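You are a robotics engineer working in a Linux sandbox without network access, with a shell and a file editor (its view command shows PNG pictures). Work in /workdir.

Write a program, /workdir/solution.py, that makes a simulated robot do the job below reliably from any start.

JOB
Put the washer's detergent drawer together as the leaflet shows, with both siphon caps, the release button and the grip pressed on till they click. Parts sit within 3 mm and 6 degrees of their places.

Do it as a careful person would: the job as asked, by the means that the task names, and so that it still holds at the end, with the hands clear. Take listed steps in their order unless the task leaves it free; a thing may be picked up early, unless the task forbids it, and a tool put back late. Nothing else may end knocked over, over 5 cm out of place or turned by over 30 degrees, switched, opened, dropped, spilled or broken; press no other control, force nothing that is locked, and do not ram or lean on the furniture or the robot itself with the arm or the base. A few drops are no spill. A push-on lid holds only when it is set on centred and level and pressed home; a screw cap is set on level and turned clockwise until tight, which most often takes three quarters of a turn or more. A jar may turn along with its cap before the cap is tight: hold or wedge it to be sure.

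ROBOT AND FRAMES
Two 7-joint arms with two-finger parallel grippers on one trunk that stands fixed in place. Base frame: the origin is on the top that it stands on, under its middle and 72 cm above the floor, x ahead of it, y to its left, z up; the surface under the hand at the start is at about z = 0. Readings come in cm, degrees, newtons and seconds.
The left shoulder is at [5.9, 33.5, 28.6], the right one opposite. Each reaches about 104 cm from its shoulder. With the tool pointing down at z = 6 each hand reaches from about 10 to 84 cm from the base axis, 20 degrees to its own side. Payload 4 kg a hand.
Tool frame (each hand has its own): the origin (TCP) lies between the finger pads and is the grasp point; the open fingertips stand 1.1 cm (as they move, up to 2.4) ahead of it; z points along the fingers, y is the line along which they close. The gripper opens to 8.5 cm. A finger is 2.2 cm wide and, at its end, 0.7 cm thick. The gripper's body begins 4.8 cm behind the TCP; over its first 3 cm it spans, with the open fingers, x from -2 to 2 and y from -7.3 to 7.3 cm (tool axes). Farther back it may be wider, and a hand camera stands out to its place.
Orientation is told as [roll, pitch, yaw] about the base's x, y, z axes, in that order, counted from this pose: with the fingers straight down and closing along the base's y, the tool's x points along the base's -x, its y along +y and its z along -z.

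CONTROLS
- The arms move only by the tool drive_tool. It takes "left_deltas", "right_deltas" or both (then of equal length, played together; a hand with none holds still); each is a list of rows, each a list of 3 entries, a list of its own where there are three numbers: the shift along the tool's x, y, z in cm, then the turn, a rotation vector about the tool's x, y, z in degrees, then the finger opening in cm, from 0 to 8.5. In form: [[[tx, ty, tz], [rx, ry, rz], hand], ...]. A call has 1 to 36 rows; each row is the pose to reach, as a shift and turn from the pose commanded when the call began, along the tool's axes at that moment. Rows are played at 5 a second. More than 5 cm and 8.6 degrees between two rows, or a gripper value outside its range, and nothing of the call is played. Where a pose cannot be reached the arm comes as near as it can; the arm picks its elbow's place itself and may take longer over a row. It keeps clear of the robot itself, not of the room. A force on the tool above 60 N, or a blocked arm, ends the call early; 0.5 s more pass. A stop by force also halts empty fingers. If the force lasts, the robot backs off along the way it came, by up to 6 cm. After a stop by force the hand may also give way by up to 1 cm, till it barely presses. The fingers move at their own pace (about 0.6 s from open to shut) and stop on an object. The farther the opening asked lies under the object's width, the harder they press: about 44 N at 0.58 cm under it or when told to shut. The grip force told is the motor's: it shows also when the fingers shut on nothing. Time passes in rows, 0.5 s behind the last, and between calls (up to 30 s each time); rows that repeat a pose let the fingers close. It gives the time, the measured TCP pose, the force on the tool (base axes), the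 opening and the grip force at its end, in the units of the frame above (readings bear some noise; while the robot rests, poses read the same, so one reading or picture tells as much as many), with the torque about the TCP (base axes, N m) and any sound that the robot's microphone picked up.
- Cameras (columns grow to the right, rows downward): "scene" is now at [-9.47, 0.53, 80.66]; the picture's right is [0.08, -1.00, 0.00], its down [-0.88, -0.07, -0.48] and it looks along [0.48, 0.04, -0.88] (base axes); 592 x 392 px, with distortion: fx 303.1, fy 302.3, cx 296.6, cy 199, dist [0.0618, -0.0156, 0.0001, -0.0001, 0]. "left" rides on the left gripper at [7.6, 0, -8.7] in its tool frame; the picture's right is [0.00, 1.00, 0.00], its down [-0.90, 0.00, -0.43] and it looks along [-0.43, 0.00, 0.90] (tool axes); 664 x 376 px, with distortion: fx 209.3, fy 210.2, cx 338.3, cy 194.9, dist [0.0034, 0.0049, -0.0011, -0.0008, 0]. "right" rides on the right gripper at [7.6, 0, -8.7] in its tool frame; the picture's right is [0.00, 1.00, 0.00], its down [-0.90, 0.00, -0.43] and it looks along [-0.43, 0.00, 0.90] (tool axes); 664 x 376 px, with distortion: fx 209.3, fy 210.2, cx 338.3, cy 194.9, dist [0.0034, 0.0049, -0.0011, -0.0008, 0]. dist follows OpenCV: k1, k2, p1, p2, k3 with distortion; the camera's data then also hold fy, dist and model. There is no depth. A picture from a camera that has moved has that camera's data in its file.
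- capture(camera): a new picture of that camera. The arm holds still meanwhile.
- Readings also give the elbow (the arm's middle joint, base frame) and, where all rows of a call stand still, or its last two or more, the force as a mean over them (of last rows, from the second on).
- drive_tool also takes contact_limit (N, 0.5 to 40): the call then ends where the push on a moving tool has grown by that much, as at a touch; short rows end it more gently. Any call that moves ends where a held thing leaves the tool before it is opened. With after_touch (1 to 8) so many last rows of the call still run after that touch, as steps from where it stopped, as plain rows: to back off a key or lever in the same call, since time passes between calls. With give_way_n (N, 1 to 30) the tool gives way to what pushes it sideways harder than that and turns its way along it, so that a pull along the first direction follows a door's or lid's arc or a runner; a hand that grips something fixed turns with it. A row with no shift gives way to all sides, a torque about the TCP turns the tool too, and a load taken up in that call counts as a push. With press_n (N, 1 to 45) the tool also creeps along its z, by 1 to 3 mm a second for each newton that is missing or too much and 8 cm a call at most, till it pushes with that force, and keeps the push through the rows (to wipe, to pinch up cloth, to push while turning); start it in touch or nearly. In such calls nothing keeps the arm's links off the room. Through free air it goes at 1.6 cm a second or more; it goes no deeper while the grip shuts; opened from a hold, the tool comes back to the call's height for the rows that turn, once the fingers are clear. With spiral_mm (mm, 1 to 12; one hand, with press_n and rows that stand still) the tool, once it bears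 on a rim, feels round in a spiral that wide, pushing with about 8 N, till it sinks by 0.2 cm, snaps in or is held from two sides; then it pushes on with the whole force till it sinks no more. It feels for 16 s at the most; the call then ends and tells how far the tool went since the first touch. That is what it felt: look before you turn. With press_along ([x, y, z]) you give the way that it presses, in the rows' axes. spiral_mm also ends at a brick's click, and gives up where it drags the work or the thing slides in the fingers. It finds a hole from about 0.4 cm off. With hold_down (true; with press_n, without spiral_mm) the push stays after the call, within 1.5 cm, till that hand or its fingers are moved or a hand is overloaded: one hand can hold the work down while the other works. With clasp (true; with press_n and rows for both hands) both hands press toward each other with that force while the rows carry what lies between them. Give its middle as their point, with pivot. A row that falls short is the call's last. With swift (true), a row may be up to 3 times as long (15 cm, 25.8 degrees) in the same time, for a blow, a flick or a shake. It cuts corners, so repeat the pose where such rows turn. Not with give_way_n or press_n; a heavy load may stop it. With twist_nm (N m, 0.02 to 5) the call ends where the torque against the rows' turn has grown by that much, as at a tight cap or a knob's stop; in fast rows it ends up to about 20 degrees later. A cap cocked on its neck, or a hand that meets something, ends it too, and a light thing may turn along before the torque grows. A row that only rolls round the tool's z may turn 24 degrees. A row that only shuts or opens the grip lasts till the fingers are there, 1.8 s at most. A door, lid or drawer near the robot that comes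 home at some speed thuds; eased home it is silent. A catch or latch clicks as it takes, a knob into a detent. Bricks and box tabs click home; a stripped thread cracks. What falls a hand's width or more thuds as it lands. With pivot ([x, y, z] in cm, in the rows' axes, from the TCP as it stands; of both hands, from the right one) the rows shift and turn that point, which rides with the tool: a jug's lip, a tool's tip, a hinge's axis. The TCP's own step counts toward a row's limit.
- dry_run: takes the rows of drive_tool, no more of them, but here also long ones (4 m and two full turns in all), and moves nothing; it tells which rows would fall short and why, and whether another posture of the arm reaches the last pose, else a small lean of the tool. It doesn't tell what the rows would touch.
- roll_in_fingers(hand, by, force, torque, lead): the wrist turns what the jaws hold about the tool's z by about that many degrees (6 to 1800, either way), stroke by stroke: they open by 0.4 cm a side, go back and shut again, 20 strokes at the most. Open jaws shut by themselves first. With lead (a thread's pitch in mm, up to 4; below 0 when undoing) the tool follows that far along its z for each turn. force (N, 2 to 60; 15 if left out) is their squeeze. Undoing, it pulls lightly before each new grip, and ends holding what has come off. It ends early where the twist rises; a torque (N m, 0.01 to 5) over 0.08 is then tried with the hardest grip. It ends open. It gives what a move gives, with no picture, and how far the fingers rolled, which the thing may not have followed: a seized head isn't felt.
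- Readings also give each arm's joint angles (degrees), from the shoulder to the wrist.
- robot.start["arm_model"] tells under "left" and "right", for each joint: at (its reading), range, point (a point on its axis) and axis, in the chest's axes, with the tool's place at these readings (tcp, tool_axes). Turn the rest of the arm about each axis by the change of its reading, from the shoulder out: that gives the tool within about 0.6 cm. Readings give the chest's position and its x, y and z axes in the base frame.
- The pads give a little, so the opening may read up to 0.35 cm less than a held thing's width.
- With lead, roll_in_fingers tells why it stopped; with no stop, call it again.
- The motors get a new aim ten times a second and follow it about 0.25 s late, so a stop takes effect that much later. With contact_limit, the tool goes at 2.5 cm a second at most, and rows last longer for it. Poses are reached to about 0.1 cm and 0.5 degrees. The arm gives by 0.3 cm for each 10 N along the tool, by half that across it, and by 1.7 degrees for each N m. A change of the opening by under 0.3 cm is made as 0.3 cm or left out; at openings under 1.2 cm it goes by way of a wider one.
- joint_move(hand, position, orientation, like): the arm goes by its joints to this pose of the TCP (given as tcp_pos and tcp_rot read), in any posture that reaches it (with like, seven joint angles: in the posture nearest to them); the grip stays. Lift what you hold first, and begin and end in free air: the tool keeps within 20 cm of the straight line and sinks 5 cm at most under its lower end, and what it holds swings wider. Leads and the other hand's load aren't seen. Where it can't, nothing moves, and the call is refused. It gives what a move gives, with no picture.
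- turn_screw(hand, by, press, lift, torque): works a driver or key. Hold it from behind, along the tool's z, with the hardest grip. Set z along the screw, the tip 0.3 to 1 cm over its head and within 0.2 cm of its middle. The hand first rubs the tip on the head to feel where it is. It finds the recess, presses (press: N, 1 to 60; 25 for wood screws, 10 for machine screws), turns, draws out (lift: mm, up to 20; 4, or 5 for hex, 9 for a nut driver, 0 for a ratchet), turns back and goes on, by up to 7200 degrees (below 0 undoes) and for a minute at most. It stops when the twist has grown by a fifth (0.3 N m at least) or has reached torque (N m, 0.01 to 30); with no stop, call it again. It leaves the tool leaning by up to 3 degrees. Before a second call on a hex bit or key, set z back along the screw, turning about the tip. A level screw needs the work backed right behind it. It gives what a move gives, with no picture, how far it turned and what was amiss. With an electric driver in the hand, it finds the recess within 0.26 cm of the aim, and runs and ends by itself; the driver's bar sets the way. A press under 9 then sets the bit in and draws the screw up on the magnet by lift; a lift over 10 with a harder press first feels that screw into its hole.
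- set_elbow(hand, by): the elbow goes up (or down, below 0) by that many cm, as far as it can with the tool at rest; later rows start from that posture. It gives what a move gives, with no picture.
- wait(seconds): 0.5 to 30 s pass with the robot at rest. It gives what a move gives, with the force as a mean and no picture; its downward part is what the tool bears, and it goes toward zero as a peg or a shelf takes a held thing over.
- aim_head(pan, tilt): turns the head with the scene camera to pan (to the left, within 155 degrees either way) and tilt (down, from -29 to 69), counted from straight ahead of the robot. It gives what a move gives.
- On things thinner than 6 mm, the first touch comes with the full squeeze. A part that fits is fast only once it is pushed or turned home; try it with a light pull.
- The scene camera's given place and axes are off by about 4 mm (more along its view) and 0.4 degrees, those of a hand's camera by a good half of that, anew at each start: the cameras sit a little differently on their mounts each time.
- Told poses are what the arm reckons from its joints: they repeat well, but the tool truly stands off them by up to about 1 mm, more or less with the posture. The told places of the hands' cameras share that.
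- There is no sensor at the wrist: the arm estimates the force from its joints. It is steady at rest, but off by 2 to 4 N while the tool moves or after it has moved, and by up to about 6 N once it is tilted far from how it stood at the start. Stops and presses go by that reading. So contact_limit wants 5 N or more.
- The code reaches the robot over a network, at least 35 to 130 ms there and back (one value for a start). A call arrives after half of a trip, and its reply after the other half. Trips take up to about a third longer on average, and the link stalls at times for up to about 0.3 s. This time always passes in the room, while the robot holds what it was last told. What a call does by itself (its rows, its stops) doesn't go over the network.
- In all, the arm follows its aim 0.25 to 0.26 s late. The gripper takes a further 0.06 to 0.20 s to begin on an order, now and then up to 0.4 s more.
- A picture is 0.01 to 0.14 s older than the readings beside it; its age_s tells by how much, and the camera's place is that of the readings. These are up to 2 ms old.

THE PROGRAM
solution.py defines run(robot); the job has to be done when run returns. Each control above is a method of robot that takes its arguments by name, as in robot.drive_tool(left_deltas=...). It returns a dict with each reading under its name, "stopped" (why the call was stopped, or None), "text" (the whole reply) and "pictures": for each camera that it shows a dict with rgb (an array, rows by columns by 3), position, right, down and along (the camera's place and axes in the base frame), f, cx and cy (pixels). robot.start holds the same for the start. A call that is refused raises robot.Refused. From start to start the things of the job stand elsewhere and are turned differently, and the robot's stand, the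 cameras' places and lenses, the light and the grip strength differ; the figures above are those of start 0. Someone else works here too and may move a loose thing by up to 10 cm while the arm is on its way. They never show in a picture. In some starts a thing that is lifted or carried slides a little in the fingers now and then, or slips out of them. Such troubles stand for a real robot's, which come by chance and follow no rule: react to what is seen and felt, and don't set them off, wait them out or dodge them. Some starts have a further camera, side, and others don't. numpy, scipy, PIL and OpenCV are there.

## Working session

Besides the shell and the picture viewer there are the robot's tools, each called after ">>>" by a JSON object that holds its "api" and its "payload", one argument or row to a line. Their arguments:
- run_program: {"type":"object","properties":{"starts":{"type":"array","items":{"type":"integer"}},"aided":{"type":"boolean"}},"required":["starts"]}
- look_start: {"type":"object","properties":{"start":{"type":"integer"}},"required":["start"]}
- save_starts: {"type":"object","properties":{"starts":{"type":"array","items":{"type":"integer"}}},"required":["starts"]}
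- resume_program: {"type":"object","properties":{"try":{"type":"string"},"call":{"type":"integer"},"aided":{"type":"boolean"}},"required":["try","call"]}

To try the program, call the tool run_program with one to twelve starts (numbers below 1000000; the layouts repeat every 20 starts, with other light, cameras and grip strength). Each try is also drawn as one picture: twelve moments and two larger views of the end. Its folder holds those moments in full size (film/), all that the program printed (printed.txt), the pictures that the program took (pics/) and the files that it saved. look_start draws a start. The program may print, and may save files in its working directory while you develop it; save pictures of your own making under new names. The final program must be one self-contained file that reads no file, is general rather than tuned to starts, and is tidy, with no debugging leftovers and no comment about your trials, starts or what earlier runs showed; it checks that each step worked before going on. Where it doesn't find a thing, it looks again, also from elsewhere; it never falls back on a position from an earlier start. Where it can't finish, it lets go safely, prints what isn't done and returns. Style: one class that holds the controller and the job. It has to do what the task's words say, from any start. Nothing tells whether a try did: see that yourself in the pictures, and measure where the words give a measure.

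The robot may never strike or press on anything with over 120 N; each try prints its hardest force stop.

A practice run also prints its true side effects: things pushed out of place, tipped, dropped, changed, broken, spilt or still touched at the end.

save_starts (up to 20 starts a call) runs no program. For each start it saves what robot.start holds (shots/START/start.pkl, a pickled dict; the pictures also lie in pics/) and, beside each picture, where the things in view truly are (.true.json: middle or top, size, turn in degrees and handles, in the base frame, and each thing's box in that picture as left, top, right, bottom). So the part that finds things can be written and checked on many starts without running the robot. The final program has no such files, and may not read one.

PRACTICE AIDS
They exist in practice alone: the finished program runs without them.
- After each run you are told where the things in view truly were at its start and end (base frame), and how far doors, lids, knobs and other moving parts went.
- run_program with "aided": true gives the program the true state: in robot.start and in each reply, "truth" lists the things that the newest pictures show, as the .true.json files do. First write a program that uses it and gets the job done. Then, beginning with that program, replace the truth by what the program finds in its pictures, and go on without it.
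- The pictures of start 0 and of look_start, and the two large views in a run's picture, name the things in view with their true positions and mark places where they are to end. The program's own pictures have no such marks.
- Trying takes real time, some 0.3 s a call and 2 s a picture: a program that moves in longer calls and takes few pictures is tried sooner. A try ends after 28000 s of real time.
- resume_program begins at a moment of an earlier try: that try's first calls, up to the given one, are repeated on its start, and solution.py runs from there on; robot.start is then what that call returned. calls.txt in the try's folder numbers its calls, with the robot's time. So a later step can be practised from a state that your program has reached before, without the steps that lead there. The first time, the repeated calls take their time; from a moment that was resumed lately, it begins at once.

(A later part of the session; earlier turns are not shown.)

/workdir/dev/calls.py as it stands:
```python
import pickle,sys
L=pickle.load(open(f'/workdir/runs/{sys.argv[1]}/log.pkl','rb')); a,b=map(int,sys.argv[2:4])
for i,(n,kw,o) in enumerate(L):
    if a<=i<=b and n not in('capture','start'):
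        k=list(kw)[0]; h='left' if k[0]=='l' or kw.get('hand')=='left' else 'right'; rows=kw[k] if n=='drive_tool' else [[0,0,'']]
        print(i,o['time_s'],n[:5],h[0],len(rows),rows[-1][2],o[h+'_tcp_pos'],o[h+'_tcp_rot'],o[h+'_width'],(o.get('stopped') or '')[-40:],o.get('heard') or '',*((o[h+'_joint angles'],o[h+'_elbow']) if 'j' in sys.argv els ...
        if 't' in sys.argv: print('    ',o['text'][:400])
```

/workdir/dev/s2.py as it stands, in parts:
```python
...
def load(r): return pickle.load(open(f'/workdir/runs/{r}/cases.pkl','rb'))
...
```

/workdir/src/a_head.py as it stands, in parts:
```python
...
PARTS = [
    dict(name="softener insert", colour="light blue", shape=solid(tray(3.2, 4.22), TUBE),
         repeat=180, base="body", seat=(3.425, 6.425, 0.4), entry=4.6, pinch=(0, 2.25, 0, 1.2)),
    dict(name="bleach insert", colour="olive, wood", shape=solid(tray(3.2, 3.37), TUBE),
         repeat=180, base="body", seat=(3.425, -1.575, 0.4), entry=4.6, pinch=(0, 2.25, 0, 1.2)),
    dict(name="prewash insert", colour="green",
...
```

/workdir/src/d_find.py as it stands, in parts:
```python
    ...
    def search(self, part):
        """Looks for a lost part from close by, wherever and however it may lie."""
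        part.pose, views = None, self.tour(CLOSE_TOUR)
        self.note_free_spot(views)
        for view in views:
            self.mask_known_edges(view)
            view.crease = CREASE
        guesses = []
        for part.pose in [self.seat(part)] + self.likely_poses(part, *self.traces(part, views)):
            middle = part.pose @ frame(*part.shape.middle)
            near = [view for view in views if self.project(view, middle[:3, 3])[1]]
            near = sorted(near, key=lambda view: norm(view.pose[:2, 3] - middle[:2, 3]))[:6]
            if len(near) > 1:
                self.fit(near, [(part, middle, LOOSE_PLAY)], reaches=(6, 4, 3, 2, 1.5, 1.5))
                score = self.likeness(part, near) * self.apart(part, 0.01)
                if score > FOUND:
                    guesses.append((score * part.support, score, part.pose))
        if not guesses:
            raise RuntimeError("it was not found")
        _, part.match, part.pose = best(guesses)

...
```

```bash
cd /workdir && cat src/e_job.py; cat dev/build.sh; cat dev/drops.py; cat tmp/cfg.py; cat dev/n.sh; ls runs | tail -5
```

```text
    # ---------------------------------------------------------------- the job

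    def get_ready(self):
        """Finds the body, sets both cameras right on it and notes where the parts stand."""
        for hand in (HELPER, WORKER):
            self.swing(hand, REST[hand])
        survey, body = self.find_body(), self.body
        for hand, yaws, distance, elevation, play in (
                (WORKER, (90, 180, 260), 23, 64.5, STANDING_PLAY),
                (HELPER, (135, 90), 28, 35, FIXED_PLAY)):
            views = [view for view in survey if view.hand == hand]
            for yaw in yaws:
                self.point_camera(hand, body.pose[:3, 3] + (0, 0, 4), distance, yaw, elevation)
                views.append(self.look(hand))
            self.fit(views, [(body, body.pose, play)], hand, reaches=(8, 6, 4, 3, 2, 1.5, 1.5))
        for part in sorted(self.parts, key=lambda part: -norm(part.shape.half)):
            self.locate(part, survey)
        self.note_free_spot(survey)

    def hover(self, part, target):
        """Where the open fingers point at the target from just above the part and its neighbours."""
        top = placed(part.pose, part.shape.hull)[:, 2].max()
        top = max(top, self.ceiling(part, target, target, 7.5))
        return backed(target, (target[2, 3] - top - 3.2) / target[2, 2])

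    def come_over(self, part, target):
        above = self.hover(part, target)
        self.rise(WORKER)
        self.travel(WORKER, at_height(above, TRAVEL_HEIGHT), OPEN)
        self.drive(WORKER, above)

    def lift_fallen(self, hand, part, target, width):
        above = self.hover(part, target)
        self.swing(hand, at_height(above, TRAVEL_HEIGHT))
        self.drive(hand, above)
        self.grasp(hand, target, width)
        self.drive(hand, raised(target, 2), step=1)
        self.rise(hand)

    def recover(self, part):
        """The helper takes a fallen part as it lies and passes it to the worker, which ends
        with it upright over its seat. Where that won't do, the worker first moves it."""
        cost, hold, width = self.plan_handover(part)
        other_cost, other_target, other_width = self.holds(WORKER, part)[0]
        if cost > other_cost + 6:
            self.lift_fallen(WORKER, part, other_target, other_width)
            self.set_down(WORKER, other_target)
            raise RuntimeError("it had to be laid on a free place first")
        self.swing(WORKER, REST[WORKER])
        self.lift_fallen(HELPER, part, part.pose @ hold, width)
        part.pose = self.meeting_pose(part, part.grasp, hold)
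        self.swing(HELPER, part.pose @ hold)
        self.swing(WORKER, backed(part.pose @ part.grasp, 8))
        self.fit([self.look(hand) for hand in SIDE], [(part, part.pose @ hold, HELD_PLAY)],
                 reaches=(5, 4, 3, 2, 1.5))
        self.grasp(WORKER, part.pose @ part.grasp, part.pinch[3])
        self.let_go(HELPER, 8)
        self.swing(HELPER, REST[HELPER])
        part.pose, part.slide = at_height(self.seat(part), 16), np.zeros(6)
        self.swing(WORKER, part.pose @ part.grasp)

    def pick(self, part):
        """Comes over the part, following it if it is moved, takes it and lifts it."""
        self.plan_grasp(part)
        for _ in range(5):
            before = part.pose @ part.grasp
            self.come_over(part, before)
            if not self.locate(part, [self.look(WORKER)]):
                raise RuntimeError("it is not where it was")
            self.plan_grasp(part)
            change = to_step(inv(before) @ part.pose @ part.grasp)
            if norm(change[:3]) < 1 and norm(change[3:]) < 10:
                break
        else:
            raise RuntimeError("it can't be measured")
        self.grasp(WORKER, part.pose @ part.grasp, part.pinch[3])
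        part.slide = to_step(inv(self.tool(WORKER)) @ part.pose @ part.grasp) * (1, 0, 1, 0, 0, 0)
        self.drive(WORKER, part.pose @ frame(z=2) @ part.grasp, step=1)

    def carry(self, part):
        """Takes the part over its seat, low, but clear of the others even if it slides."""
        start, end = part.pose, self.seat(part)
        height = self.ceiling(part, start, end, norm(part.shape.half[:2]) + 1.5) + 3
        self.drive(WORKER, at_height(start, max(height, start[2, 3] + 3)) @ part.grasp, step=3)
        self.drive(WORKER, at_height(end, height) @ part.grasp)
        self.watch(part)

    def insert(self, part):
        """Lowers the part till it rests on its seat; where it meets a rim, it tries anew."""
        goal = self.measure_held(part)
        self.drive(WORKER, at_height(goal, self.tool(WORKER)[2, 3]))
        for peck in PECKS:
            self.feel(WORKER, raised(goal, part.entry + 0.8), step=1)
            goal = self.measure_held(part)
            aside = frame(*self.seat(part)[:3, :2] @ peck) @ goal
            self.drive(WORKER, raised(aside, part.entry + 0.35))
            touched = (self.feel(WORKER, raised(aside, part.entry - 0.6), step=0.25)
                       or self.feel(WORKER, raised(aside, -0.6)))
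            if self.clicked or touched and abs(self.tool(WORKER)[2, 3] - goal[2, 3]) < 0.45:
                return
            self.drive(WORKER, raised(self.tool(WORKER), 0.5))
            self.drive(WORKER, raised(aside, part.entry + 1.2), step=1.5)
        raise RuntimeError("it does not go in")

    def press(self, part):
        """Presses on the part's top with the shut fingertips, harder till it clicks."""
        tips = self.seat(part) @ frame(z=part.shape.top)
        tips[:3, :3] = (self.seat(part) @ part.grasp)[:3, :3]
        target = backed(tips, fingertip(0))
        self.drive(WORKER, raised(target, 1.2), opening=0, hold=3)
        self.feel(WORKER, raised(target, -0.5), step=0.25)
        for force in (25, 35, 45):
            if not self.clicked:
                self.drive(WORKER, hold=8, press_n=force,
                           press_along=(-self.tool(WORKER)[2, :3]).tolist())
        self.drive(WORKER, raised(target, 3), step=1.5)
        if not self.clicked:
            raise RuntimeError("it did not click")

    def check(self, part):
        """Looks whether the part sits on its seat."""
        self.drive(WORKER, opening=OPEN, hold=2)
        views = [self.look(hand) for hand in SIDE]
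        part.pose = self.seat(part)
        self.fit_together(part, part.pose, SEATED_PLAY, views)
        if self.likeness(part, views) < FOUND or not self.alike(part, self.seat(part), part.pose, 0.5, 6):
            raise RuntimeError("it is not on its seat")

    def put_on(self, part):
        if part.pose is None:
            self.free_hands()
        self.rest(HELPER)
        if self.body.pose is None:
            self.find_body()
        if part.pose is None:
            self.search(part)
        if self.alike(part, self.seat(part), part.pose, 0.5, 6):
            self.plan_grasp(part)
            self.come_over(part, self.seat(part) @ part.grasp)
        else:
            if tilt(part.pose) < 25:
                self.pick(part)
            else:
                self.recover(part)
            self.carry(part)
            self.insert(part)
            self.let_go(WORKER, part.shape.top - part.pinch[1] + 2)
        if not part.clicks:
            self.check(part)
        elif not self.clicked:
            self.press(part)
        part.seated = True
        self.reseat()
        self.rise(WORKER)
        self.rest(HELPER)

    def free_hands(self):
        """Frees both hands after a failed step; what they still hold goes on the free spot."""
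        for hand in SIDE:
            if hand not in self.held or len(self.held) > 1:
                self.let_go(hand, 3 if self.tool(hand)[2, 3] < 25 else 0)
                self.rise(hand)
                self.swing(hand, REST[hand])
        for hand in list(self.held):
            self.rise(hand)
            self.set_down(hand, frame(yaw=180) @ DOWN)

    def attempt(self, what, step, *arguments):
        """Runs a step and tells whether it worked."""
        try:
            step(*arguments)
        except (RuntimeError, self.robot.Refused) as trouble:
            print(f"Trouble with the {what}: {trouble}.")
            return False
        return True

    def assemble(self):
        self.get_ready()
        for part in self.parts:
            self.clicked = False
            for _ in range(6):
                if self.attempt(part.name, self.put_on, part):
                    break
                part.pose = None
            else:
                raise RuntimeError(f"the {part.name} could not be put on")

    def run(self):
        if self.attempt("job", self.assemble):
            print("The drawer is put together.")
        else:
            self.attempt("hands", self.free_hands)
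            print("Not put on:", ", ".join(part.name for part in self.parts if not part.seated))


def run(robot):
    Assembler(robot).run()
#!/bin/bash
# build.sh [extra files]: final program, plus development hooks if given
cd /workdir; cat src/a_head.py src/b_motion.py src/c_vision.py <(echo) src/d_find.py src/e_job.py "$@" > solution.py; python3 -c "import ast;ast.parse(open('solution.py').read())"; wc -l solution.py


# ---- stress test: parts are let fall
_carry = Assembler.carry
def carry(s, part):
    part.drops = getattr(part, 'drops', 0) + 1
    if part.drops > DROP.get(part.name, 0): return _carry(s, part)
    rng = np.random.default_rng(int(abs(s.robot.start['left_tcp_pos'][0] * 100)) + 7 * s.parts.index(part) + SEED + 1000 * part.drops)
    start, end = part.pose, s.seat(part)
    height = s.ceiling(part, start, end, norm(part.shape.half[:2]) + 1.5) + 3
    s.drive(WORKER, at_height(start, height) @ part.grasp, step=3)
    if MODE == 'way':
        share = rng.uniform(0, 1); move = to_step(inv(s.aim[WORKER]) @ at_height(end, height) @ part.grasp)
        n = int(max(norm(move[:3]) / 4.5, norm(move[3:]) / 8)) + 1; gap = min(part.pinch[3] + 2, 8); when = int(share * (n + 1)) - 1
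        rows = [[*(min(k / n, 1) * move).reshape(2, 3).tolist(), 0.0 if k < when else gap] for k in range(1, n + 4)]
        s.held.clear(); s.state = s.robot.drive_tool(left_deltas=rows); s.aim[WORKER] = s.tool(WORKER); s.opening[WORKER] = gap
    else:
        tool = at_height(start, height) @ part.grasp; tool[:2, 3] = s.spot[0] - 3, s.spot[1]; tool = at_height(tool, 15)
        s.drive(WORKER, tool)
        axis = rng.uniform(0, 2 * np.pi); lean = from_step(np.r_[0, 0, 0, np.cos(axis), np.sin(axis), 0] * 40)
        if part.name == 'grip': lean = frame(roll=45 * (-1) ** part.drops)
        s.drive(WORKER, at_height(tool @ lean, 12)); s.held.clear(); s.drive(WORKER, opening=min(part.pinch[3] + 3, 8), hold=2)
    raise RuntimeError('let fall')
Assembler.carry = carry
def assemble(s):
    s.get_ready()
    wanted = [p for p in s.parts if p.name in DROP]
    for part in s.parts:
        if not ALL and not any(part is p or part is p.base for p in wanted): continue
        if part.base is not s.body and not part.base.seated: continue
        s.clicked = False
        for k in range(TRIES + DROP.get(part.name, 0)):
            if s.attempt(part.name, s.put_on, part): break
            part.pose = None
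        else: print(part.name, 'FAILED'); s.free_hands()
Assembler.assemble = assemble
DROP = {'outlet grid': 1, 'release button': 1, 'front': 1, 'grip': 2}; ALL = False; MODE = 'tilt'; SEED = 0; TRIES = 2
cut -c1-${2:-190} /workdir/runs/$1/notes.txt | grep -v " feel \| locate .* 3 \| held \|mounts\|pressed\| check .* \[\|put_on RAISED let"
016_start57
017_start21
018_start21
019_start22
020_start22
```

```bash
cd /workdir && sed -i 's/view.crease = CREASE/view.crease = 0.4/' src/d_find.py && cat dev/hooks.py | head -80 && cat > tmp/cfg.py <<'E'
DROP = {'liquid gate': 1, 'outlet grid': 1}; ALL = False; MODE = 'tilt'; SEED = 0; TRIES = 2
E
dev/build.sh dev/hooks.py dev/drops.py tmp/cfg.py
```

```text
# ---- development hooks
import pickle, time
class Recorder:
    def __init__(s, robot):
        s.r, s.log, s.Refused, s.start = robot, [], robot.Refused, robot.start
        s.keep('start', {}, robot.start)
    def keep(s, name, kw, out):
        o = {k: v for k, v in out.items() if k not in ('pictures', 'arm_model')}
        if name == 'capture':
            o['pictures'] = {c: {**{k: v for k, v in p.items() if k != 'rgb'}, 'png': cv2.imencode('.png', p['rgb'])[1]} for c, p in out['pictures'].items()}
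        s.log.append((name, kw, o))
    def __getattr__(s, name):
        def call(**kw):
            out = getattr(s.r, name)(**kw); s.keep(name, kw, out); return out
        return call
NOTES = []
def note(s, *a):
    NOTES.append('%5.1f #%d ' % (s.state['time_s'], len(s.robot.log) - 1) + ' '.join(np.array2string(np.asarray(x), precision=2, suppress_small=True) if isinstance(x, (float, np.ndarray, list)) else str(x) for x in a))
def hook(name, after):
    f = getattr(Assembler, name)
    def g(s, *a, **k):
        try: out = f(s, *a, **k)
        except RuntimeError as e:
            note(s, name, 'RAISED', e); raise
        after(s, out, *a); return out
    setattr(Assembler, name, g)
hook('locate', lambda s, o, p, v: note(s, 'locate', p.name, len(v), p.match, None if p.pose is None else to_step(p.pose)))
hook('measure_held', lambda s, o, p: note(s, 'held', p.name, p.match, p.slide, 'body', s.body.match, 'off', to_step(inv(s.seat(p)) @ p.pose)))
hook('fit_together', lambda s, o, p, pv, pl, v: pl is not HELD_PLAY and note(s, 'check', p.name, p.match, to_step(inv(s.seat(p)) @ p.pose)))
hook('feel', lambda s, o, h, t, *a: note(s, 'feel', o, (s.tool(h) - t)[:3, 3], s.state.get('heard') or ''))
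hook('search', lambda s, o, p: note(s, 'search', p.name, p.match, float(p.support), 'middle', placed(p.pose, p.shape.middle), 'up', p.pose[:3, 2], 'x', p.pose[:3, 0], 'spot', s.spot[:2]))
hook('plan_handover', lambda s, o, p: note(s, 'handover cost', o[0], 'width', o[2], 'hold', o[1][:3, 3], o[1][:3, 2], o[1][:3, 1], 'pinch', p.grasp[:3, 2], p.grasp[:3, 1]))
hook('recover', lambda s, o, p: note(s, 'recovered', p.name))
hook('press', lambda s, o, p: note(s, 'pressed', p.name))
hook('get_ready', lambda s, o: note(s, 'mounts', *[to_step(m) for m in s.mount.values()]))
hook('put_on', lambda s, o, p: note(s, '== done', p.name))
CASES = []
_search = Assembler.search
def search(s, part):
    known = {p.name: (None if p.pose is None else p.pose.copy(), p.seated) for p in [s.body] + s.parts}
    seen = []; look = s.look; s.look = lambda h: (seen.append(look(h)), seen[-1])[1]
    try: _search(s, part)
    finally:
        del s.look
        CASES.append(dict(name=part.name, known=known, found=part.pose, mount=dict(s.mount), views=[dict(hand=v.hand, lens={**{k: x for k, x in v.lens.items() if k != 'rgb'}, 'png': cv2.imencode('.png', v.lens['rgb'])[1]}, pose=v.pose, told=v.told, grippers=v.grippers) for v in seen]))
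        pickle.dump(CASES, open('cases.pkl', 'wb'))
Assembler.search = search
def run(robot):
    rec = Recorder(robot); t = time.process_time()
    try: Assembler(rec).run()
    finally:
        pickle.dump(rec.log, open('log.pkl', 'wb')); open('notes.txt', 'w').write('\n'.join(NOTES) + '\n')
        n = {}
        for l in NOTES:
            if ' held ' in l: k = l.split(' held ')[1][:4]; n[k] = n.get(k, -2) + 1
        print('cpu %.0f' % (time.process_time() - t), 'pecks', {k: v for k, v in n.items() if v})
1260 solution.py
```

>>> {"api": "run_program", "payload": {
  "starts": [22]
}}

```text
start 22: the program ran to its end; ended at 496 s after 256 calls; force stops 0; side effects: none; picture: runs/021_start22/film.png
truly, at the start (base frame, cm): softener insert middle [40.7, 30.5, 3.7], turned -90.0 degrees; bleach insert middle [40.7, 13.0, 3.7], turned -90.0 degrees; prewash insert middle [40.7, -16.5, 4.0], turned -90.0 degrees; liquid gate middle [30.5, -14.0, 4.2], turned -90.0 degrees; outlet grid middle [30.5, -20.0, 4.2], turned -90.0 degrees; dispenser front middle [26.3, 33.0, 4.7], turned -90.0 degrees; blue siphon cap middle [41.0, 21.5, 3.3], turned -90.0 degrees; yellow siphon cap middle [41.0, 4.8, 3.3], turned -90.0 degrees; release button middle [21.5, -17.0, 2.5], turned -90.0 degrees; dispenser grip middle [36.5, 40.0, 1.8], turned -90.0 degrees; detergent drawer leaflet middle [57.8, 6.8, 13.3], turned -90.0 degrees; blue sun tee middle [52.6, -38.2, 3.5], its own corners (two of the hem, then the upper outer ends) [[43.5, -35.9, 0.5], [61.7, -34.0, 0.6], [57.6, -37.5, 0.5], [48.8, -39.4, 0.5]], the middle of its top edge [59.1, -41.2, 1.5], 19% lying open; blue work board middle [31.5, 10.0, 1.1], turned -90.0 degrees; laundry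 tray middle [52.5, -37.0, 2.5], turned 180.0 degrees; dispenser body middle [27.0, 14.0, 3.4], turned -90.0 degrees; folded orange tee middle [53.5, 56.5, 4.0], turned -89.0 degrees
truly, at the end (base frame, cm): softener insert middle [40.7, 30.5, 3.7], turned -90.0 degrees; bleach insert middle [40.7, 13.0, 3.7], turned -90.0 degrees; prewash insert middle [40.7, -16.6, 4.0], turned -89.0 degrees; liquid gate middle [23.6, 13.0, 4.6], turned -90.0 degrees; outlet grid middle [23.6, 6.0, 4.6], turned -90.0 degrees; dispenser front middle [26.3, 33.0, 4.7], turned -90.0 degrees; blue siphon cap middle [41.0, 21.5, 3.3], turned -90.0 degrees; yellow siphon cap middle [41.0, 4.8, 3.3], turned -90.0 degrees; release button middle [21.5, -17.0, 2.5], turned -90.0 degrees; dispenser grip middle [36.5, 40.0, 1.8], turned -90.0 degrees; dispenser body middle [27.0, 14.0, 3.4], turned -90.0 degrees; blue work board middle [31.5, 10.0, 1.1], turned -90.0 degrees; detergent drawer leaflet middle [57.8, 6.8, 13.3], turned -90.0 degrees; blue sun tee middle [52.6, -38.2, 3.5], its own corners (two of the hem, then the upper outer ends) [[43.5, -35.9, 0.5], [61.7, -34.0, 0.6], [57.6, -37.5, 0.5], [48.8, -39.4, 0.5]], the middle of its top edge [59.1, -41.2, 1.5], 19% lying open; laundry tray middle [52.5, -37.0, 2.5], turned 180.0 degrees
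Trouble with the liquid gate: let fall.
Trouble with the liquid gate: it slipped out of the right hand.
Trouble with the outlet grid: let fall.
Trouble with the outlet grid: it slipped out of the right hand.
The drawer is put together.
cpu 115 pecks {}
```

```bash
cd /workdir && bash dev/n.sh 021_start22 260
```

```text
 62.0 #23 locate liquid gate 1 0.44 [ 30.51 -14.05   0.9    0.01   0.    -0.17]
111.6 #64 search liquid gate 0.71 52.04 middle [33.5  -3.93  1.1 ] up [-0.3   0.95  0.  ] x [ 0.95  0.3  -0.01] spot [27.5 -1. ]
111.6 #64 handover cost 1.22 width 6.41 hold [-0.02 -1.17  3.28] [ 0.01  1.   -0.  ] [1. 0. 0.] pinch [ 0.  0. -1.] [-0. -1.  0.]
157.0 #73 recover RAISED it slipped out of the right hand
157.0 #73 put_on RAISED it slipped out of the right hand
197.6 #104 search liquid gate 0.75 51.19 middle [30.37 -2.55  1.14] up [-0.47  0.88 -0.01] x [ 0.88  0.47 -0.03] spot [39. -8.]
197.6 #104 handover cost 1.43 width 6.41 hold [-0.04 -1.2   2.75] [0.03 1.   0.01] [ 1.  0. -0.] pinch [ 0.  0. -1.] [-0. -1.  0.]
277.1 #125 recovered liquid gate
299.1 #144 == done liquid gate
302.2 #147 locate outlet grid 1 0.39 [ 30.53 -19.95   0.9    0.04   0.01  -0.29]
350.9 #188 search outlet grid 0.45 130.35 middle [34.01 -5.95  1.15] up [-0.36  0.93  0.01] x [-0.93 -0.36  0.02] spot [28.5 -1.5]
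350.9 #188 handover cost 1.23 width 6.41 hold [-0.02 -1.2   3.28] [ 0.02  1.   -0.01] [ 1.  0. -0.] pinch [ 0.  0. -1.] [-0. -1.  0.]
396.3 #197 recover RAISED it slipped out of the right hand
396.3 #197 put_on RAISED it slipped out of the right hand
436.7 #228 search outlet grid 0.55 55.02 middle [ 35.39 -12.44   4.25] up [-0.04 -0.08  1.  ] x [ 0.92 -0.39  0.01] spot [37.  -4.5]
464.6 #232 locate outlet grid 1 0.59 [ 35.55 -12.18   0.97   5.17  -1.44 -23.95]
495.7 #256 == done outlet grid
```

```bash
cd /workdir && python3 dev/calls.py 021 64 76; python3 dev/calls.py 021 104 114;  python3 dev/calls.py 021 188 199
```

```text
Traceback (most recent call last):
  File "/workdir/dev/calls.py", line 2, in <module>
    L=pickle.load(open(f'/workdir/runs/{sys.argv[1]}/log.pkl','rb')); a,b=map(int,sys.argv[2:4])
                  ~~~~^^^^^^^^^^^^^^^^^^^^^^^^^^^^^^^^^^^^^^^^^^^^^
FileNotFoundError: [Errno 2] No such file or directory: '/workdir/runs/021/log.pkl'
Traceback (most recent call last):
  File "/workdir/dev/calls.py", line 2, in <module>
    L=pickle.load(open(f'/workdir/runs/{sys.argv[1]}/log.pkl','rb')); a,b=map(int,sys.argv[2:4])
                  ~~~~^^^^^^^^^^^^^^^^^^^^^^^^^^^^^^^^^^^^^^^^^^^^^
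FileNotFoundError: [Errno 2] No such file or directory: '/workdir/runs/021/log.pkl'
Traceback (most recent call last):
  File "/workdir/dev/calls.py", line 2, in <module>
    L=pickle.load(open(f'/workdir/runs/{sys.argv[1]}/log.pkl','rb')); a,b=map(int,sys.argv[2:4])
                  ~~~~^^^^^^^^^^^^^^^^^^^^^^^^^^^^^^^^^^^^^^^^^^^^^
FileNotFoundError: [Errno 2] No such file or directory: '/workdir/runs/021/log.pkl'
```

```bash
cd /workdir && R=021_start22; python3 dev/calls.py $R 66 75; python3 dev/calls.py $R 106 114;  python3 dev/calls.py $R 190 199; cat dev/calls.py
```

```text
66 146.4 joint r 1  [33.49, -3.94, 19.0] [0.0, -0.1, -72.3] 8.53  
67 147.6 drive r 3 8.5 [33.54, -3.95, 9.02] [-0.1, -0.1, -72.3] 8.53  
68 148.9 drive r 2 7.905300032822957 [33.51, -3.99, 9.07] [0.0, -0.1, -72.3] 7.92  
69 149.7 drive r 1 7.905300032822957 [33.48, -3.98, 8.71] [-0.1, -0.2, -72.3] 7.92  
70 152.9 drive r 13 7.905300032822957 [33.51, -3.95, 2.27] [-0.1, 0.3, -72.4] 7.92  
71 154.6 drive r 4 0.0 [33.74, -3.81, 2.68] [0.1, 0.2, -72.4] 6.43  
72 155.6 drive r 2 0.0 [33.3, -4.07, 3.86] [0.1, 0.2, -72.5] 6.43  
73 157.0 drive r 4 0.0 [33.29, -4.03, 19.01] [-0.1, 0.1, -72.4] 4.67 e commanded pose is now the measured one thud
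74 158.2 drive l 3 8.5 [33.02, 33.93, 30.0] [-0.2, 0.2, -179.9] 8.53  
75 159.0 drive l 1 8.5 [33.02, 33.93, 30.0] [-0.2, 0.2, -179.9] 8.53  
106 232.0 joint r 1  [30.6, -3.0, 18.96] [0.1, 0.0, -61.9] 0.8  
107 233.2 drive r 3 0.7 [30.58, -3.13, 9.12] [0.0, -0.1, -61.9] 0.8  
108 234.9 drive r 2 7.909684222620829 [30.61, -3.08, 9.1] [0.1, 0.0, -61.9] 7.88  
109 235.7 drive r 1 7.909684222620829 [30.65, -3.04, 8.77] [0.1, 0.0, -61.9] 7.88  
110 238.9 drive r 13 7.909684222620829 [30.64, -3.03, 2.37] [0.0, -0.1, -61.9] 7.88  
111 240.6 drive r 4 0.0 [30.71, -2.94, 2.69] [0.0, 0.1, -61.9] 6.4  
112 241.6 drive r 2 0.0 [30.47, -3.12, 4.08] [-0.3, 0.2, -61.9] 6.4  
113 243.1 drive r 4 0.0 [30.48, -3.14, 19.0] [-0.2, -0.1, -61.9] 6.4  
114 247.1 joint r 1  [34.97, 4.72, 26.48] [-1.1, 45.2, -90.6] 6.4  
190 386.8 joint r 1  [34.0, -5.94, 18.99] [-0.1, -0.1, -69.4] 8.48  
191 388.0 drive r 3 8.5 [34.08, -5.95, 6.19] [-0.1, -0.1, -69.0] 8.48  
192 389.2 drive r 2 7.905956552829039 [34.06, -5.96, 6.2] [-0.1, -0.1, -69.0] 7.88  
193 390.0 drive r 1 7.905956552829039 [34.06, -5.95, 5.8] [-0.1, -0.1, -69.0] 7.88  
194 391.9 drive r 7 7.905956552829039 [33.99, -6.02, 2.29] [0.0, 0.3, -68.9] 7.88  
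195 393.5 drive r 4 0.0 [33.98, -5.96, 2.68] [0.1, 0.1, -69.0] 6.4  
196 394.5 drive r 2 0.0 [34.04, -6.0, 3.99] [0.1, 0.2, -69.0] 6.4  
197 396.3 drive r 4 0.0 [34.07, -6.01, 19.04] [0.1, 0.3, -69.0] 1.52 e commanded pose is now the measured one thud
198 397.4 drive l 3 8.5 [33.0, 34.03, 30.02] [0.1, 0.2, 180.0] 8.53  
199 398.2 drive l 1 8.5 [32.99, 34.03, 30.01] [0.1, 0.1, 180.0] 8.53  
import pickle,sys
L=pickle.load(open(f'/workdir/runs/{sys.argv[1]}/log.pkl','rb')); a,b=map(int,sys.argv[2:4])
for i,(n,kw,o) in enumerate(L):
    if a<=i<=b and n not in('capture','start'):
        k=list(kw)[0]; h='left' if k[0]=='l' or kw.get('hand')=='left' else 'right'; rows=kw[k] if n=='drive_tool' else [[0,0,'']]
        print(i,o['time_s'],n[:5],h[0],len(rows),rows[-1][2],o[h+'_tcp_pos'],o[h+'_tcp_rot'],o[h+'_width'],(o.get('stopped') or '')[-40:],o.get('heard') or '',*((o[h+'_joint angles'],o[h+'_elbow']) if 'j' in sys.argv else ()))
        if 't' in sys.argv: print('    ',o['text'][:400])
```

```bash
cd /workdir && grep " held " runs/021_start22/notes.txt | cut -c1-170; grep -h " held " runs/0*/*22*/notes.txt 2>/dev/null | cut -c1-120 | head -30; ls runs; ls runs/015* | head -3
```

```text
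281.9 #130 held liquid gate 0.74 [-0.08  0.    0.02  0.    0.2  -0.  ] body 0.56 off [-0.1   0.05  7.59  0.03 -0.42  0.39]
285.0 #134 held liquid gate 0.75 [-0.14  0.   -0.19  0.   -0.24 -0.  ] body 0.55 off [-0.04  0.04  5.56  0.07  0.58 -0.12]
478.0 #242 held outlet grid 0.74 [-0.05  0.    0.12  0.   -0.39 -0.  ] body 0.53 off [-0.09 -0.04  7.51 -0.01  0.44  0.02]
481.1 #246 held outlet grid 0.7 [-0.04  0.    0.05  0.   -1.32 -0.  ] body 0.53 off [-0.05 -0.    5.42  0.08  0.85  0.11]
002_start0
003_start7
004_start7
005_start0
005_start1
005_start2
005_start3
005_start4
005_start5
006_start20
006_start21
006_start22
006_start23
006_start24
006_start25
007_start25
008_start26
009_start26
010_start27
010_start28
010_start29
010_start30
010_start31
010_start32
010_start33
010_start34
010_start35
010_start36
010_start37
010_start38
011_start39
012_start40
012_start41
012_start42
012_start43
012_start44
012_start45
012_start46
012_start47
012_start48
012_start49
012_start50
012_start51
013_start52
013_start53
013_start54
013_start55
013_start60
013_start68
014_start56
015_start57
015_start58
015_start59
015_start61
015_start62
015_start63
015_start64
015_start65
015_start66
015_start67
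015_start80
015_start88
016_start57
017_start21
018_start21
019_start22
020_start22
021_start22
runs/015_start57:
calls.txt
film
```

```bash
cd /workdir && cat > solution.py <<'E'
def run(robot):
    def d(rows, **k):
        o = robot.drive_tool(right_deltas=rows, **k)
        print(o['time_s'], o['right_tcp_pos'], o['right_width'], o['right_grip_force'], o['right_force'], o.get('heard'), o['stopped'])
        return o
    for w in (6.2, 0):
        d([[[0,0,0],[0,0,0],w]]*4)
        d([[[0,0,-0.5*k],[0,0,0],w] for k in range(1,4)])
        for _ in range(3): d([[[0,0,0],[0,0,0],w]]*10)
        d([[[0,0,-4.5*k],[0,0,0],w] for k in range(1,3)])
        d([[[0,0,4.5*k],[0,0,0],w] for k in range(1,3)])
        d([[[0,0,0.5*k],[0,0,0],w] for k in range(1,4)])
        d([[[0,0,0],[0,0,0],7.9]]*4)
E
```

```text
(no output)
```

>>> {"api": "resume_program", "payload": {
  "try": "021_start22",
  "call": 70
}}

```text
start 22: the program ran to its end; ended at 185 s after 18 calls; force stops 0; side effects: none; picture: runs/022_start22/film.png
truly, at the start (base frame, cm): softener insert middle [40.7, 30.5, 3.7], turned -90.0 degrees; bleach insert middle [40.7, 13.0, 3.7], turned -90.0 degrees; prewash insert middle [40.7, -16.5, 4.0], turned -90.0 degrees; liquid gate middle [30.5, -14.0, 4.2], turned -90.0 degrees; outlet grid middle [30.5, -20.0, 4.2], turned -90.0 degrees; dispenser front middle [26.3, 33.0, 4.7], turned -90.0 degrees; blue siphon cap middle [41.0, 21.5, 3.3], turned -90.0 degrees; yellow siphon cap middle [41.0, 4.8, 3.3], turned -90.0 degrees; release button middle [21.5, -17.0, 2.5], turned -90.0 degrees; dispenser grip middle [36.5, 40.0, 1.8], turned -90.0 degrees; detergent drawer leaflet middle [57.8, 6.8, 13.3], turned -90.0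 degrees; blue sun tee middle [52.6, -38.2, 3.5], its own corners (two of the hem, then the upper outer ends) [[43.5, -35.9, 0.5], [61.7, -34.0, 0.6], [57.6, -37.5, 0.5], [48.8, -39.4, 0.5]], the middle of its top edge [59.1, -41.2, 1.5], 19% lying open; blue work board middle [31.5, 10.0, 1.1], turned -90.0 degrees; laundry tray middle [52.5, -37.0, 2.5], turned 180.0 degrees; dispenser body middle [27.0, 14.0, 3.4], turned -90.0 degrees; folded orange tee middle [53.5, 56.5, 4.0], turned -89.0 degrees
truly, at the end (base frame, cm): softener insert middle [40.7, 30.5, 3.7], turned -90.0 degrees; bleach insert middle [40.7, 13.0, 3.7], turned -90.0 degrees; prewash insert middle [40.7, -16.5, 4.0], turned -90.0 degrees; liquid gate middle [33.5, -3.9, 1.1], turned -110.0 degrees; outlet grid middle [30.5, -20.0, 4.2], turned -90.0 degrees; dispenser front middle [26.3, 33.0, 4.7], turned -90.0 degrees; blue siphon cap middle [41.0, 21.5, 3.3], turned -90.0 degrees; yellow siphon cap middle [41.0, 4.8, 3.3], turned -90.0 degrees; release button middle [21.5, -17.0, 2.5], turned -90.0 degrees; dispenser grip middle [36.5, 40.0, 1.8], turned -90.0 degrees; blue work board middle [31.5, 10.0, 1.1], turned -90.0 degrees; dispenser body middle [27.0, 14.0, 3.4], turned -90.0 degrees; detergent drawer leaflet middle [57.8, 6.8, 13.3], turned -90.0 degrees; laundry tray middle [52.5, -37.0, 2.5], turned 180.0 degrees; blue sun tee middle [52.6, -38.2, 3.5], its own corners (two of the hem, then the upper outer ends) [[43.5, -35.9, 0.5], [61.7, -34.0, 0.6], [57.6, -37.5, 0.5], [48.8, -39.4, 0.5]], the middle of its top edge [59.1, -41.2, 1.5], 19% lying open; folded orange tee middle [53.5, 56.5, 4.0], turned -89.0 degrees
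154.8 [33.64, -3.83, 2.67] 6.4 16.8 [1.2, -2.5, 10.2] None None
156.5 [33.54, -3.89, 3.77] 6.4 20.9 [-0.9, -0.6, 0.8] None None
159.1 [33.53, -3.9, 3.76] 6.4 21.2 [-0.9, -0.6, 0.8] None None
161.6 [33.53, -3.9, 3.76] 6.4 21.1 [-0.8, -0.7, 0.8] None None
164.2 [33.53, -3.9, 3.76] 6.4 21.2 [-0.9, -0.7, 0.8] None None
165.2 [33.45, -3.96, 12.74] 6.4 21.4 [-0.3, 0.2, 0.0] None None
166.1 [33.51, -3.89, 3.74] 6.4 20.7 [-1.4, -0.2, 1.4] None None
167.3 [33.55, -3.88, 2.66] 6.4 21.1 [-2.5, -1.6, 11.6] None None
169.3 [33.55, -3.88, 2.67] 7.92 0.1 [-1.1, 0.1, 1.9] None None
171.1 [33.56, -3.87, 2.69] 6.4 43.8 [-1.1, 0.2, 1.9] None None
172.2 [33.53, -3.93, 3.76] 6.4 43.7 [-2.5, 0.4, 0.0] None None
174.8 [33.53, -3.94, 3.75] 6.4 43.3 [-2.4, 0.3, -0.1] None None
177.4 [33.52, -3.94, 3.75] 6.4 43.5 [-2.4, 0.4, -0.1] None None
180.0 [33.53, -3.94, 3.75] 6.4 43.4 [-2.4, 0.4, -0.1] None None
180.9 [33.45, -3.94, 12.77] 6.4 44.2 [0.0, -0.4, 0.1] None None
181.9 [33.5, -3.82, 3.7] 6.4 44.1 [-1.6, -0.8, 1.3] None None
183.1 [33.51, -3.85, 2.67] 6.4 43.6 [-1.7, -0.6, 7.4] None None
185.1 [33.54, -3.88, 2.67] 7.88 0.0 [-1.3, 0.0, 0.8] None None
```

```bash
cd /workdir && cat > solution.py <<'E'
def run(robot):
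    def d(rows, **k):
        o = robot.drive_tool(right_deltas=rows, **k)
        print(o['time_s'], o['right_tcp_pos'], o['right_width'], o['right_grip_force'], o['right_force'], o.get('heard'), o['stopped'])
        return o
    w = 0
    d([[[0,0,0],[0,0,0],w]]*4)
    d([[[0,0,-0.7*k],[0,0,0],w] for k in range(1,3)])
    for _ in range(3):
        d([[[0,0,-3.8*k],[0,0,0],w] for k in range(1,5)])
        d([[[0,0,0],[0,0,0],w]]*10)
        d([[[0,0,3.8*k],[0,0,0],w] for k in range(1,5)])
E
python3 - <<'E'
import pickle
L=pickle.load(open('/workdir/runs/021_start22/log.pkl','rb'))
for i in (71,72,73,195,196,197): print(i, L[i][1]['right_deltas'][-1], L[i][2]['right_force'], L[i][2]['right_grip_force'], L[i][2]['stopped'])
E
```

```text
71 [[0.0, 0.0, 0.0], [0.0, 0.0, 0.0], 0.0] [1.5, -1.0, 9.8] 43.9 None
72 [[-0.06140444669493661, -0.2655734493101747, -1.576172546618388], [0.09998056616946621, -0.20000961457786393, 0.010901861610185436], 0.0] [-0.6, 0.3, 1.0] 44.1 None
73 [[0.05284846242648911, 0.026424110473993068, -15.13988470254661], [6.872915931748038e-18, 2.3526344038805348e-17, 5.602708973182506e-16], 0.0] [-0.2, 0.1, 0.9] 2.7 stopped in row 4 (right hand): the held thing left the tool; the commanded pose is now the measured one
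195 [[0.0, 0.0, 0.0], [0.0, 0.0, 0.0], 0.0] [-1.6, -2.0, 7.0] 43.6 None
196 [[-0.02956093662512771, 0.03785645054558984, -1.6352167537550497], [0.09987414517591649, -0.1001256985254475, 0.14404214950360314], 0.0] [-0.8, -0.6, -0.1] 43.0 None
197 [[0.05239467774250883, 0.026197219168732744, -15.009885692551165], [1.242394711017547e-17, -1.118159970630362e-16, -1.6182748022143175e-15], 0.0] [-1.4, -1.1, -0.2] 2.6 stopped in row 4 (right hand): the held thing left the tool; the commanded pose is now the measured one
```

>>> {"api": "resume_program", "payload": {
  "try": "021_start22",
  "call": 70
}}

```text
start 22: the program ran to its end; ended at 172 s after 11 calls; force stops 0; side effects: dd gate is still touched; picture: runs/023_start22/film.png
truly, at the start (base frame, cm): softener insert middle [40.7, 30.5, 3.7], turned -90.0 degrees; bleach insert middle [40.7, 13.0, 3.7], turned -90.0 degrees; prewash insert middle [40.7, -16.5, 4.0], turned -90.0 degrees; liquid gate middle [30.5, -14.0, 4.2], turned -90.0 degrees; outlet grid middle [30.5, -20.0, 4.2], turned -90.0 degrees; dispenser front middle [26.3, 33.0, 4.7], turned -90.0 degrees; blue siphon cap middle [41.0, 21.5, 3.3], turned -90.0 degrees; yellow siphon cap middle [41.0, 4.8, 3.3], turned -90.0 degrees; release button middle [21.5, -17.0, 2.5], turned -90.0 degrees; dispenser grip middle [36.5, 40.0, 1.8], turned -90.0 degrees; detergent drawer leaflet middle [57.8, 6.8, 13.3], turned -90.0 degrees; blue sun tee middle [52.6, -38.2, 3.5], its own corners (two of the hem, then the upper outer ends) [[43.5, -35.9, 0.5], [61.7, -34.0, 0.6], [57.6, -37.5, 0.5], [48.8, -39.4, 0.5]], the middle of its top edge [59.1, -41.2, 1.5], 19% lying open; blue work board middle [31.5, 10.0, 1.1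], turned -90.0 degrees; laundry tray middle [52.5, -37.0, 2.5], turned 180.0 degrees; dispenser body middle [27.0, 14.0, 3.4], turned -90.0 degrees; folded orange tee middle [53.5, 56.5, 4.0], turned -89.0 degrees
truly, at the end (base frame, cm): softener insert middle [40.7, 30.5, 3.7], turned -90.0 degrees; bleach insert middle [40.7, 13.0, 3.7], turned -90.0 degrees; prewash insert middle [40.7, -16.5, 4.0], turned -90.0 degrees; liquid gate middle [33.5, -4.0, 2.0], turned 50.0 degrees; outlet grid middle [30.5, -20.0, 4.2], turned -90.0 degrees; dispenser front middle [26.3, 33.0, 4.7], turned -90.0 degrees; blue siphon cap middle [41.0, 21.5, 3.3], turned -90.0 degrees; yellow siphon cap middle [41.0, 4.8, 3.3], turned -90.0 degrees; release button middle [21.5, -17.0, 2.5], turned -90.0 degrees; dispenser grip middle [36.5, 40.0, 1.8], turned -90.0 degrees; blue work board middle [31.5, 10.0, 1.1], turned -90.0 degrees; dispenser body middle [27.0, 14.0, 3.4], turned -90.0 degrees; detergent drawer leaflet middle [57.8, 6.8, 13.3], turned -90.0 degrees; laundry tray middle [52.5, -37.0, 2.5], turned 180.0 degrees; blue sun tee middle [52.6, -38.2, 3.5], its own corners (two of the hem, then the upper outer ends) [[43.5, -35.9, 0.5], [61.7, -34.0, 0.6], [57.6, -37.5, 0.5], [48.8, -39.4, 0.5]], the middle of its top edge [59.1, -41.2, 1.5], 19% lying open; folded orange tee middle [53.5, 56.5, 4.0], turned -89.0 degrees
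155.0 [33.74, -3.83, 2.68] 6.43 42.6 [2.5, -0.9, 9.4] None None
156.0 [33.52, -3.94, 3.68] 6.43 43.2 [-0.7, -1.0, 0.4] None None
157.5 [33.49, -4.01, 18.86] 6.43 42.4 [-0.9, 0.4, 0.0] None None
160.1 [33.5, -4.0, 18.83] 6.43 42.4 [-0.9, 0.4, 0.0] None None
161.4 [33.54, -3.89, 3.67] 6.43 42.1 [-0.8, 0.3, 1.5] None None
163.0 [33.47, -4.01, 18.93] 6.43 42.6 [-0.3, -0.1, 1.8] None None
165.6 [33.48, -3.99, 18.9] 6.43 42.0 [-0.2, -0.1, 1.9] None None
166.9 [33.53, -3.93, 3.65] 6.43 43.0 [-0.6, -0.8, 2.3] None None
168.4 [33.48, -4.03, 18.95] 6.43 42.9 [-0.8, 0.0, 0.4] None None
171.0 [33.48, -4.0, 18.92] 6.43 42.7 [-0.7, 0.1, 0.4] None None
172.4 [33.54, -3.91, 3.57] 6.43 42.5 [-0.8, 0.3, 0.4] None None
```

```bash
cd /workdir && cat > tmp/cfg.py <<'E'
DROP = {p['name']: 1 for p in PARTS}; ALL = True; MODE = 'way'; SEED = 0; TRIES = 3
E
dev/build.sh dev/hooks.py dev/drops.py tmp/cfg.py
```

```text
1260 solution.py
```

>>> {"api": "run_program", "payload": {
  "starts": [23]
}}

```text
start 23: the program ran to its end; ended at 1738 s after 907 calls; force stops 0; side effects: none; picture: runs/024_start23/film.png
truly, at the start (base frame, cm): softener insert middle [40.7, 30.5, 3.7], turned -90.0 degrees; bleach insert middle [40.7, 13.0, 3.7], turned -90.0 degrees; prewash insert middle [40.7, -16.5, 4.0], turned -90.0 degrees; liquid gate middle [30.5, -14.0, 4.2], turned -90.0 degrees; outlet grid middle [30.5, -20.0, 4.2], turned -90.0 degrees; dispenser front middle [26.3, 33.0, 4.7], turned -90.0 degrees; blue siphon cap middle [41.0, 21.5, 3.3], turned -90.0 degrees; yellow siphon cap middle [41.0, 4.8, 3.3], turned -90.0 degrees; release button middle [21.5, -17.0, 2.5], turned -90.0 degrees; dispenser grip middle [36.5, 40.0, 1.8], turned -90.0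 degrees; detergent drawer leaflet middle [57.6, 17.1, 13.3], turned -91.0 degrees; blue sun tee middle [52.7, -38.1, 3.5], its own corners (two of the hem, then the upper outer ends) [[43.5, -35.9, 0.5], [61.7, -34.0, 0.6], [57.6, -37.5, 0.5], [48.8, -39.3, 0.5]], the middle of its top edge [59.1, -41.1, 1.5], 19% lying open; laundry tray middle [52.5, -37.0, 2.5], turned -180.0 degrees; dispenser body middle [27.0, 14.0, 3.4], turned -90.0 degrees; blue work board middle [31.5, 10.0, 1.1], turned -90.0 degrees; folded orange tee middle [53.5, 56.6, 4.0], turned -89.0 degrees
truly, at the end (base frame, cm): softener insert middle [37.8, 13.2, 4.9], turned -89.0 degrees; bleach insert middle [37.9, 5.2, 4.9], turned -89.0 degrees; prewash insert middle [31.0, 14.8, 4.7], turned -89.0 degrees; liquid gate middle [31.1, 6.3, 4.9], turned -89.0 degrees; outlet grid middle [31.1, -0.7, 4.9], turned -89.0 degrees; dispenser front middle [26.3, 28.0, 2.5], turned 94.0 degrees; blue siphon cap middle [37.7, 13.2, 6.5], turned -31.0 degrees; yellow siphon cap middle [37.8, 5.2, 6.5], turned -41.0 degrees; release button middle [36.6, -5.7, 2.5], turned -81.0 degrees; dispenser grip middle [36.5, 40.0, 1.8], turned -90.0 degrees; detergent drawer leaflet middle [57.6, 17.1, 13.3], turned -91.0 degrees; dispenser body middle [34.5, 7.3, 3.9], turned -89.0 degrees; blue work board middle [31.5, 10.0, 1.1], turned -90.0 degrees; folded orange tee middle [53.5, 56.6, 4.0], turned -89.0 degrees; folded yellow tee middle [54.5, 57.0, 1.9], turned -91.0 degrees; teal work board middle [54.0, 57.0, 0.5], turned -90.0 degrees
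Trouble with the softener insert: let fall.
Trouble with the bleach insert: let fall.
Trouble with the prewash insert: let fall.
Trouble with the blue siphon cap: let fall.
Trouble with the blue siphon cap: it found no way there; nothing moved.
Trouble with the yellow siphon cap: let fall.
Trouble with the liquid gate: let fall.
Trouble with the liquid gate: it had to be laid on a free place first.
Trouble with the outlet grid: let fall.
Trouble with the release button: let fall.
Trouble with the release button: the body is out of sight.
Trouble with the release button: the body was not found.
Trouble with the release button: the body was not found.
release button FAILED
Trouble with the front: let fall.
Trouble with the front: it was not found.
Trouble with the front: it was not found.
Trouble with the front: it was not found.
front FAILED
The drawer is put together.
cpu 466 pecks {'blue': 1}
```

```bash
cd /workdir; bash dev/n.sh 024_start23 230
```

```text
 66.2 #23 locate softener insert 1 0.78 [40.61 30.52  0.94 -0.01  0.02  0.09]
116.4 #62 search softener insert 0.64 189.25 middle [38.19 28.24  3.88] up [-0.01 -0.    1.  ] x [ 1.   -0.    0.01] spot [36.5 -5.5]
147.9 #66 locate softener insert 1 0.65 [38.24 28.24  1.    0.24 -0.37 -0.3 ]
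185.0 #90 == done softener insert
187.5 #93 locate bleach insert 1 0.88 [40.62 13.05  0.95  0.01  0.01  0.13]
235.9 #132 search bleach insert 0.69 96.88 middle [38.63 12.51  3.89] up [-0. -0.  1.] x [ 0.99 -0.16  0.  ] spot [37. -5.]
266.6 #136 locate bleach insert 1 0.89 [38.62 12.47  1.02  0.26 -0.07 -9.32]
302.1 #160 == done bleach insert
306.3 #163 locate prewash insert 1 0.79 [ 40.59 -16.39   0.88   0.02   0.02  -0.09]
357.0 #202 search prewash insert 0.67 132.81 middle [25.56 17.3   9.11] up [ 0.01 -0.    1.  ] x [-1.    0.01  0.01] spot [37. -5.]
382.5 #206 locate prewash insert 1 0.77 [25.61 17.39  5.94  0.08  0.64  0.03]
415.6 #230 == done prewash insert
420.2 #233 locate blue siphon cap 1 0.42 [40.8  21.53  0.91  0.01 -0.02  0.82]
466.8 #272 search blue siphon cap 0.69 13.88 middle [36.4  14.91  2.43] up [ 0.88 -0.47  0.09] x [0.44 0.86 0.27] spot [37. -5.]
466.8 #272 handover cost 5.53 width 2.7 hold [-0.31  1.18  3.91] [ 0.25 -0.96 -0.09] [0.97 0.25 0.  ] pinch [-0.26  0.   -0.97] [-0. -1. -0.]
572.4 #315 search blue siphon cap 0.69 37.62 middle [38.37 -4.74  2.27] up [-0.99  0.01  0.12] x [0.12 0.1  0.99] spot [30.  -2.5]
572.4 #315 handover cost 0.93 width 4.66 hold [ 0.96 -0.    2.33] [-0.99  0.1  -0.  ] [ 0. -0. -1.] pinch [ 0.  0. -1.] [-0. -1.  0.]
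654.8 #336 recovered blue siphon cap
686.6 #363 == done blue siphon cap
689.7 #366 locate yellow siphon cap 1 0.52 [40.93  4.87  0.94  0.01 -0.02 -0.17]
736.2 #405 search yellow siphon cap 0.69 78.83 middle [37.1   9.24  2.4 ] up [-0.34  0.93  0.12] x [-0.93 -0.31 -0.18] spot [36.5 -5.5]
736.2 #405 handover cost 0.79 width 4.66 hold [ 1.59 -0.68  2.33] [-0.94  0.34 -0.  ] [ 0. -0. -1.] pinch [ 0.  0. -1.] [-0. -1.  0.]
818.3 #426 recovered yellow siphon cap
845.1 #446 == done yellow siphon cap
848.1 #449 locate liquid gate 1 0.43 [ 30.45 -13.92   0.9   -0.06  -0.     0.33]
896.4 #488 search liquid gate 0.59 55.73 middle [27.05  1.19  4.  ] up [0.03 0.49 0.87] x [ 1.   -0.   -0.03] spot [36.5 -5.5]
896.4 #488 handover cost 27.95 width 6.47 hold [-0.02 -0.84  1.7 ] [ 0.03  0.76 -0.65] [ 1. -0. -0.] pinch [-0.26  0.   -0.97] [-0. -1. -0.]
946.4 #501 recover RAISED it had to be laid on a free place first
946.4 #501 put_on RAISED it had to be laid on a free place first
981.5 #532 search liquid gate 0.72 84.98 middle [36.49 -3.56  1.24] up [-0.    1.    0.01] x [-1.   -0.    0.01] spot [28.5 -2. ]
981.5 #532 handover cost 1.14 width 6.4 hold [-0.01 -1.2   3.15] [ 0.01  1.   -0.01] [1. 0. 0.] pinch [ 0.  0. -1.] [-0. -1.  0.]
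1064.2 #553 recovered liquid gate
1086.5 #572 == done liquid gate
1090.5 #575 locate outlet grid 1 0.5 [ 30.46 -19.92   0.9    0.08   0.01   0.14]
1141.2 #614 search outlet grid 0.4 27.36 middle [27.09 -3.84  1.17] up [-0.    1.    0.01] x [-1.   -0.    0.03] spot [37.5 -4. ]
1141.2 #614 handover cost 1.45 width 6.41 hold [-0.04 -1.25  1.92] [ 0.03  1.   -0.01] [1. 0. 0.] pinch [ 0.  0. -1.] [-0. -1.  0.]
1221.7 #635 recovered outlet grid
1243.8 #654 == done outlet grid
1246.9 #657 locate release button 1 0.58 [ 21.49 -16.93   0.91  -0.01   0.     0.23]
1293.7 #696 search release button 0.71 58.12 middle [28.73  1.15  2.65] up [ 0.05 -0.04  1.  ] x [ 0.82 -0.58 -0.07] spot [36.5 -5.5]
1321.8 #700 locate release button 1 0.53 [28.67  1.19  1.08  2.06  3.12 -5.26]
1339.0 #710 locate body 2 0.18 None
1339.0 #710 measure_held RAISED the body is out of sight
1339.0 #710 put_on RAISED the body is out of sight
1404.8 #749 locate body 12 0.18 None
1404.8 #749 put_on RAISED the body was not found
1481.5 #785 locate body 12 0.18 None
1481.5 #785 put_on RAISED the body was not found
1535.9 #800 locate front 1 0.41 [26.18 32.98  0.9   0.07  0.06 -0.19]
1581.1 #838 search RAISED it was not found
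1581.1 #838 put_on RAISED it was not found
1642.3 #869 search RAISED it was not found
1642.3 #869 put_on RAISED it was not found
1704.9 #900 search RAISED it was not found
1704.9 #900 put_on RAISED it was not found
```

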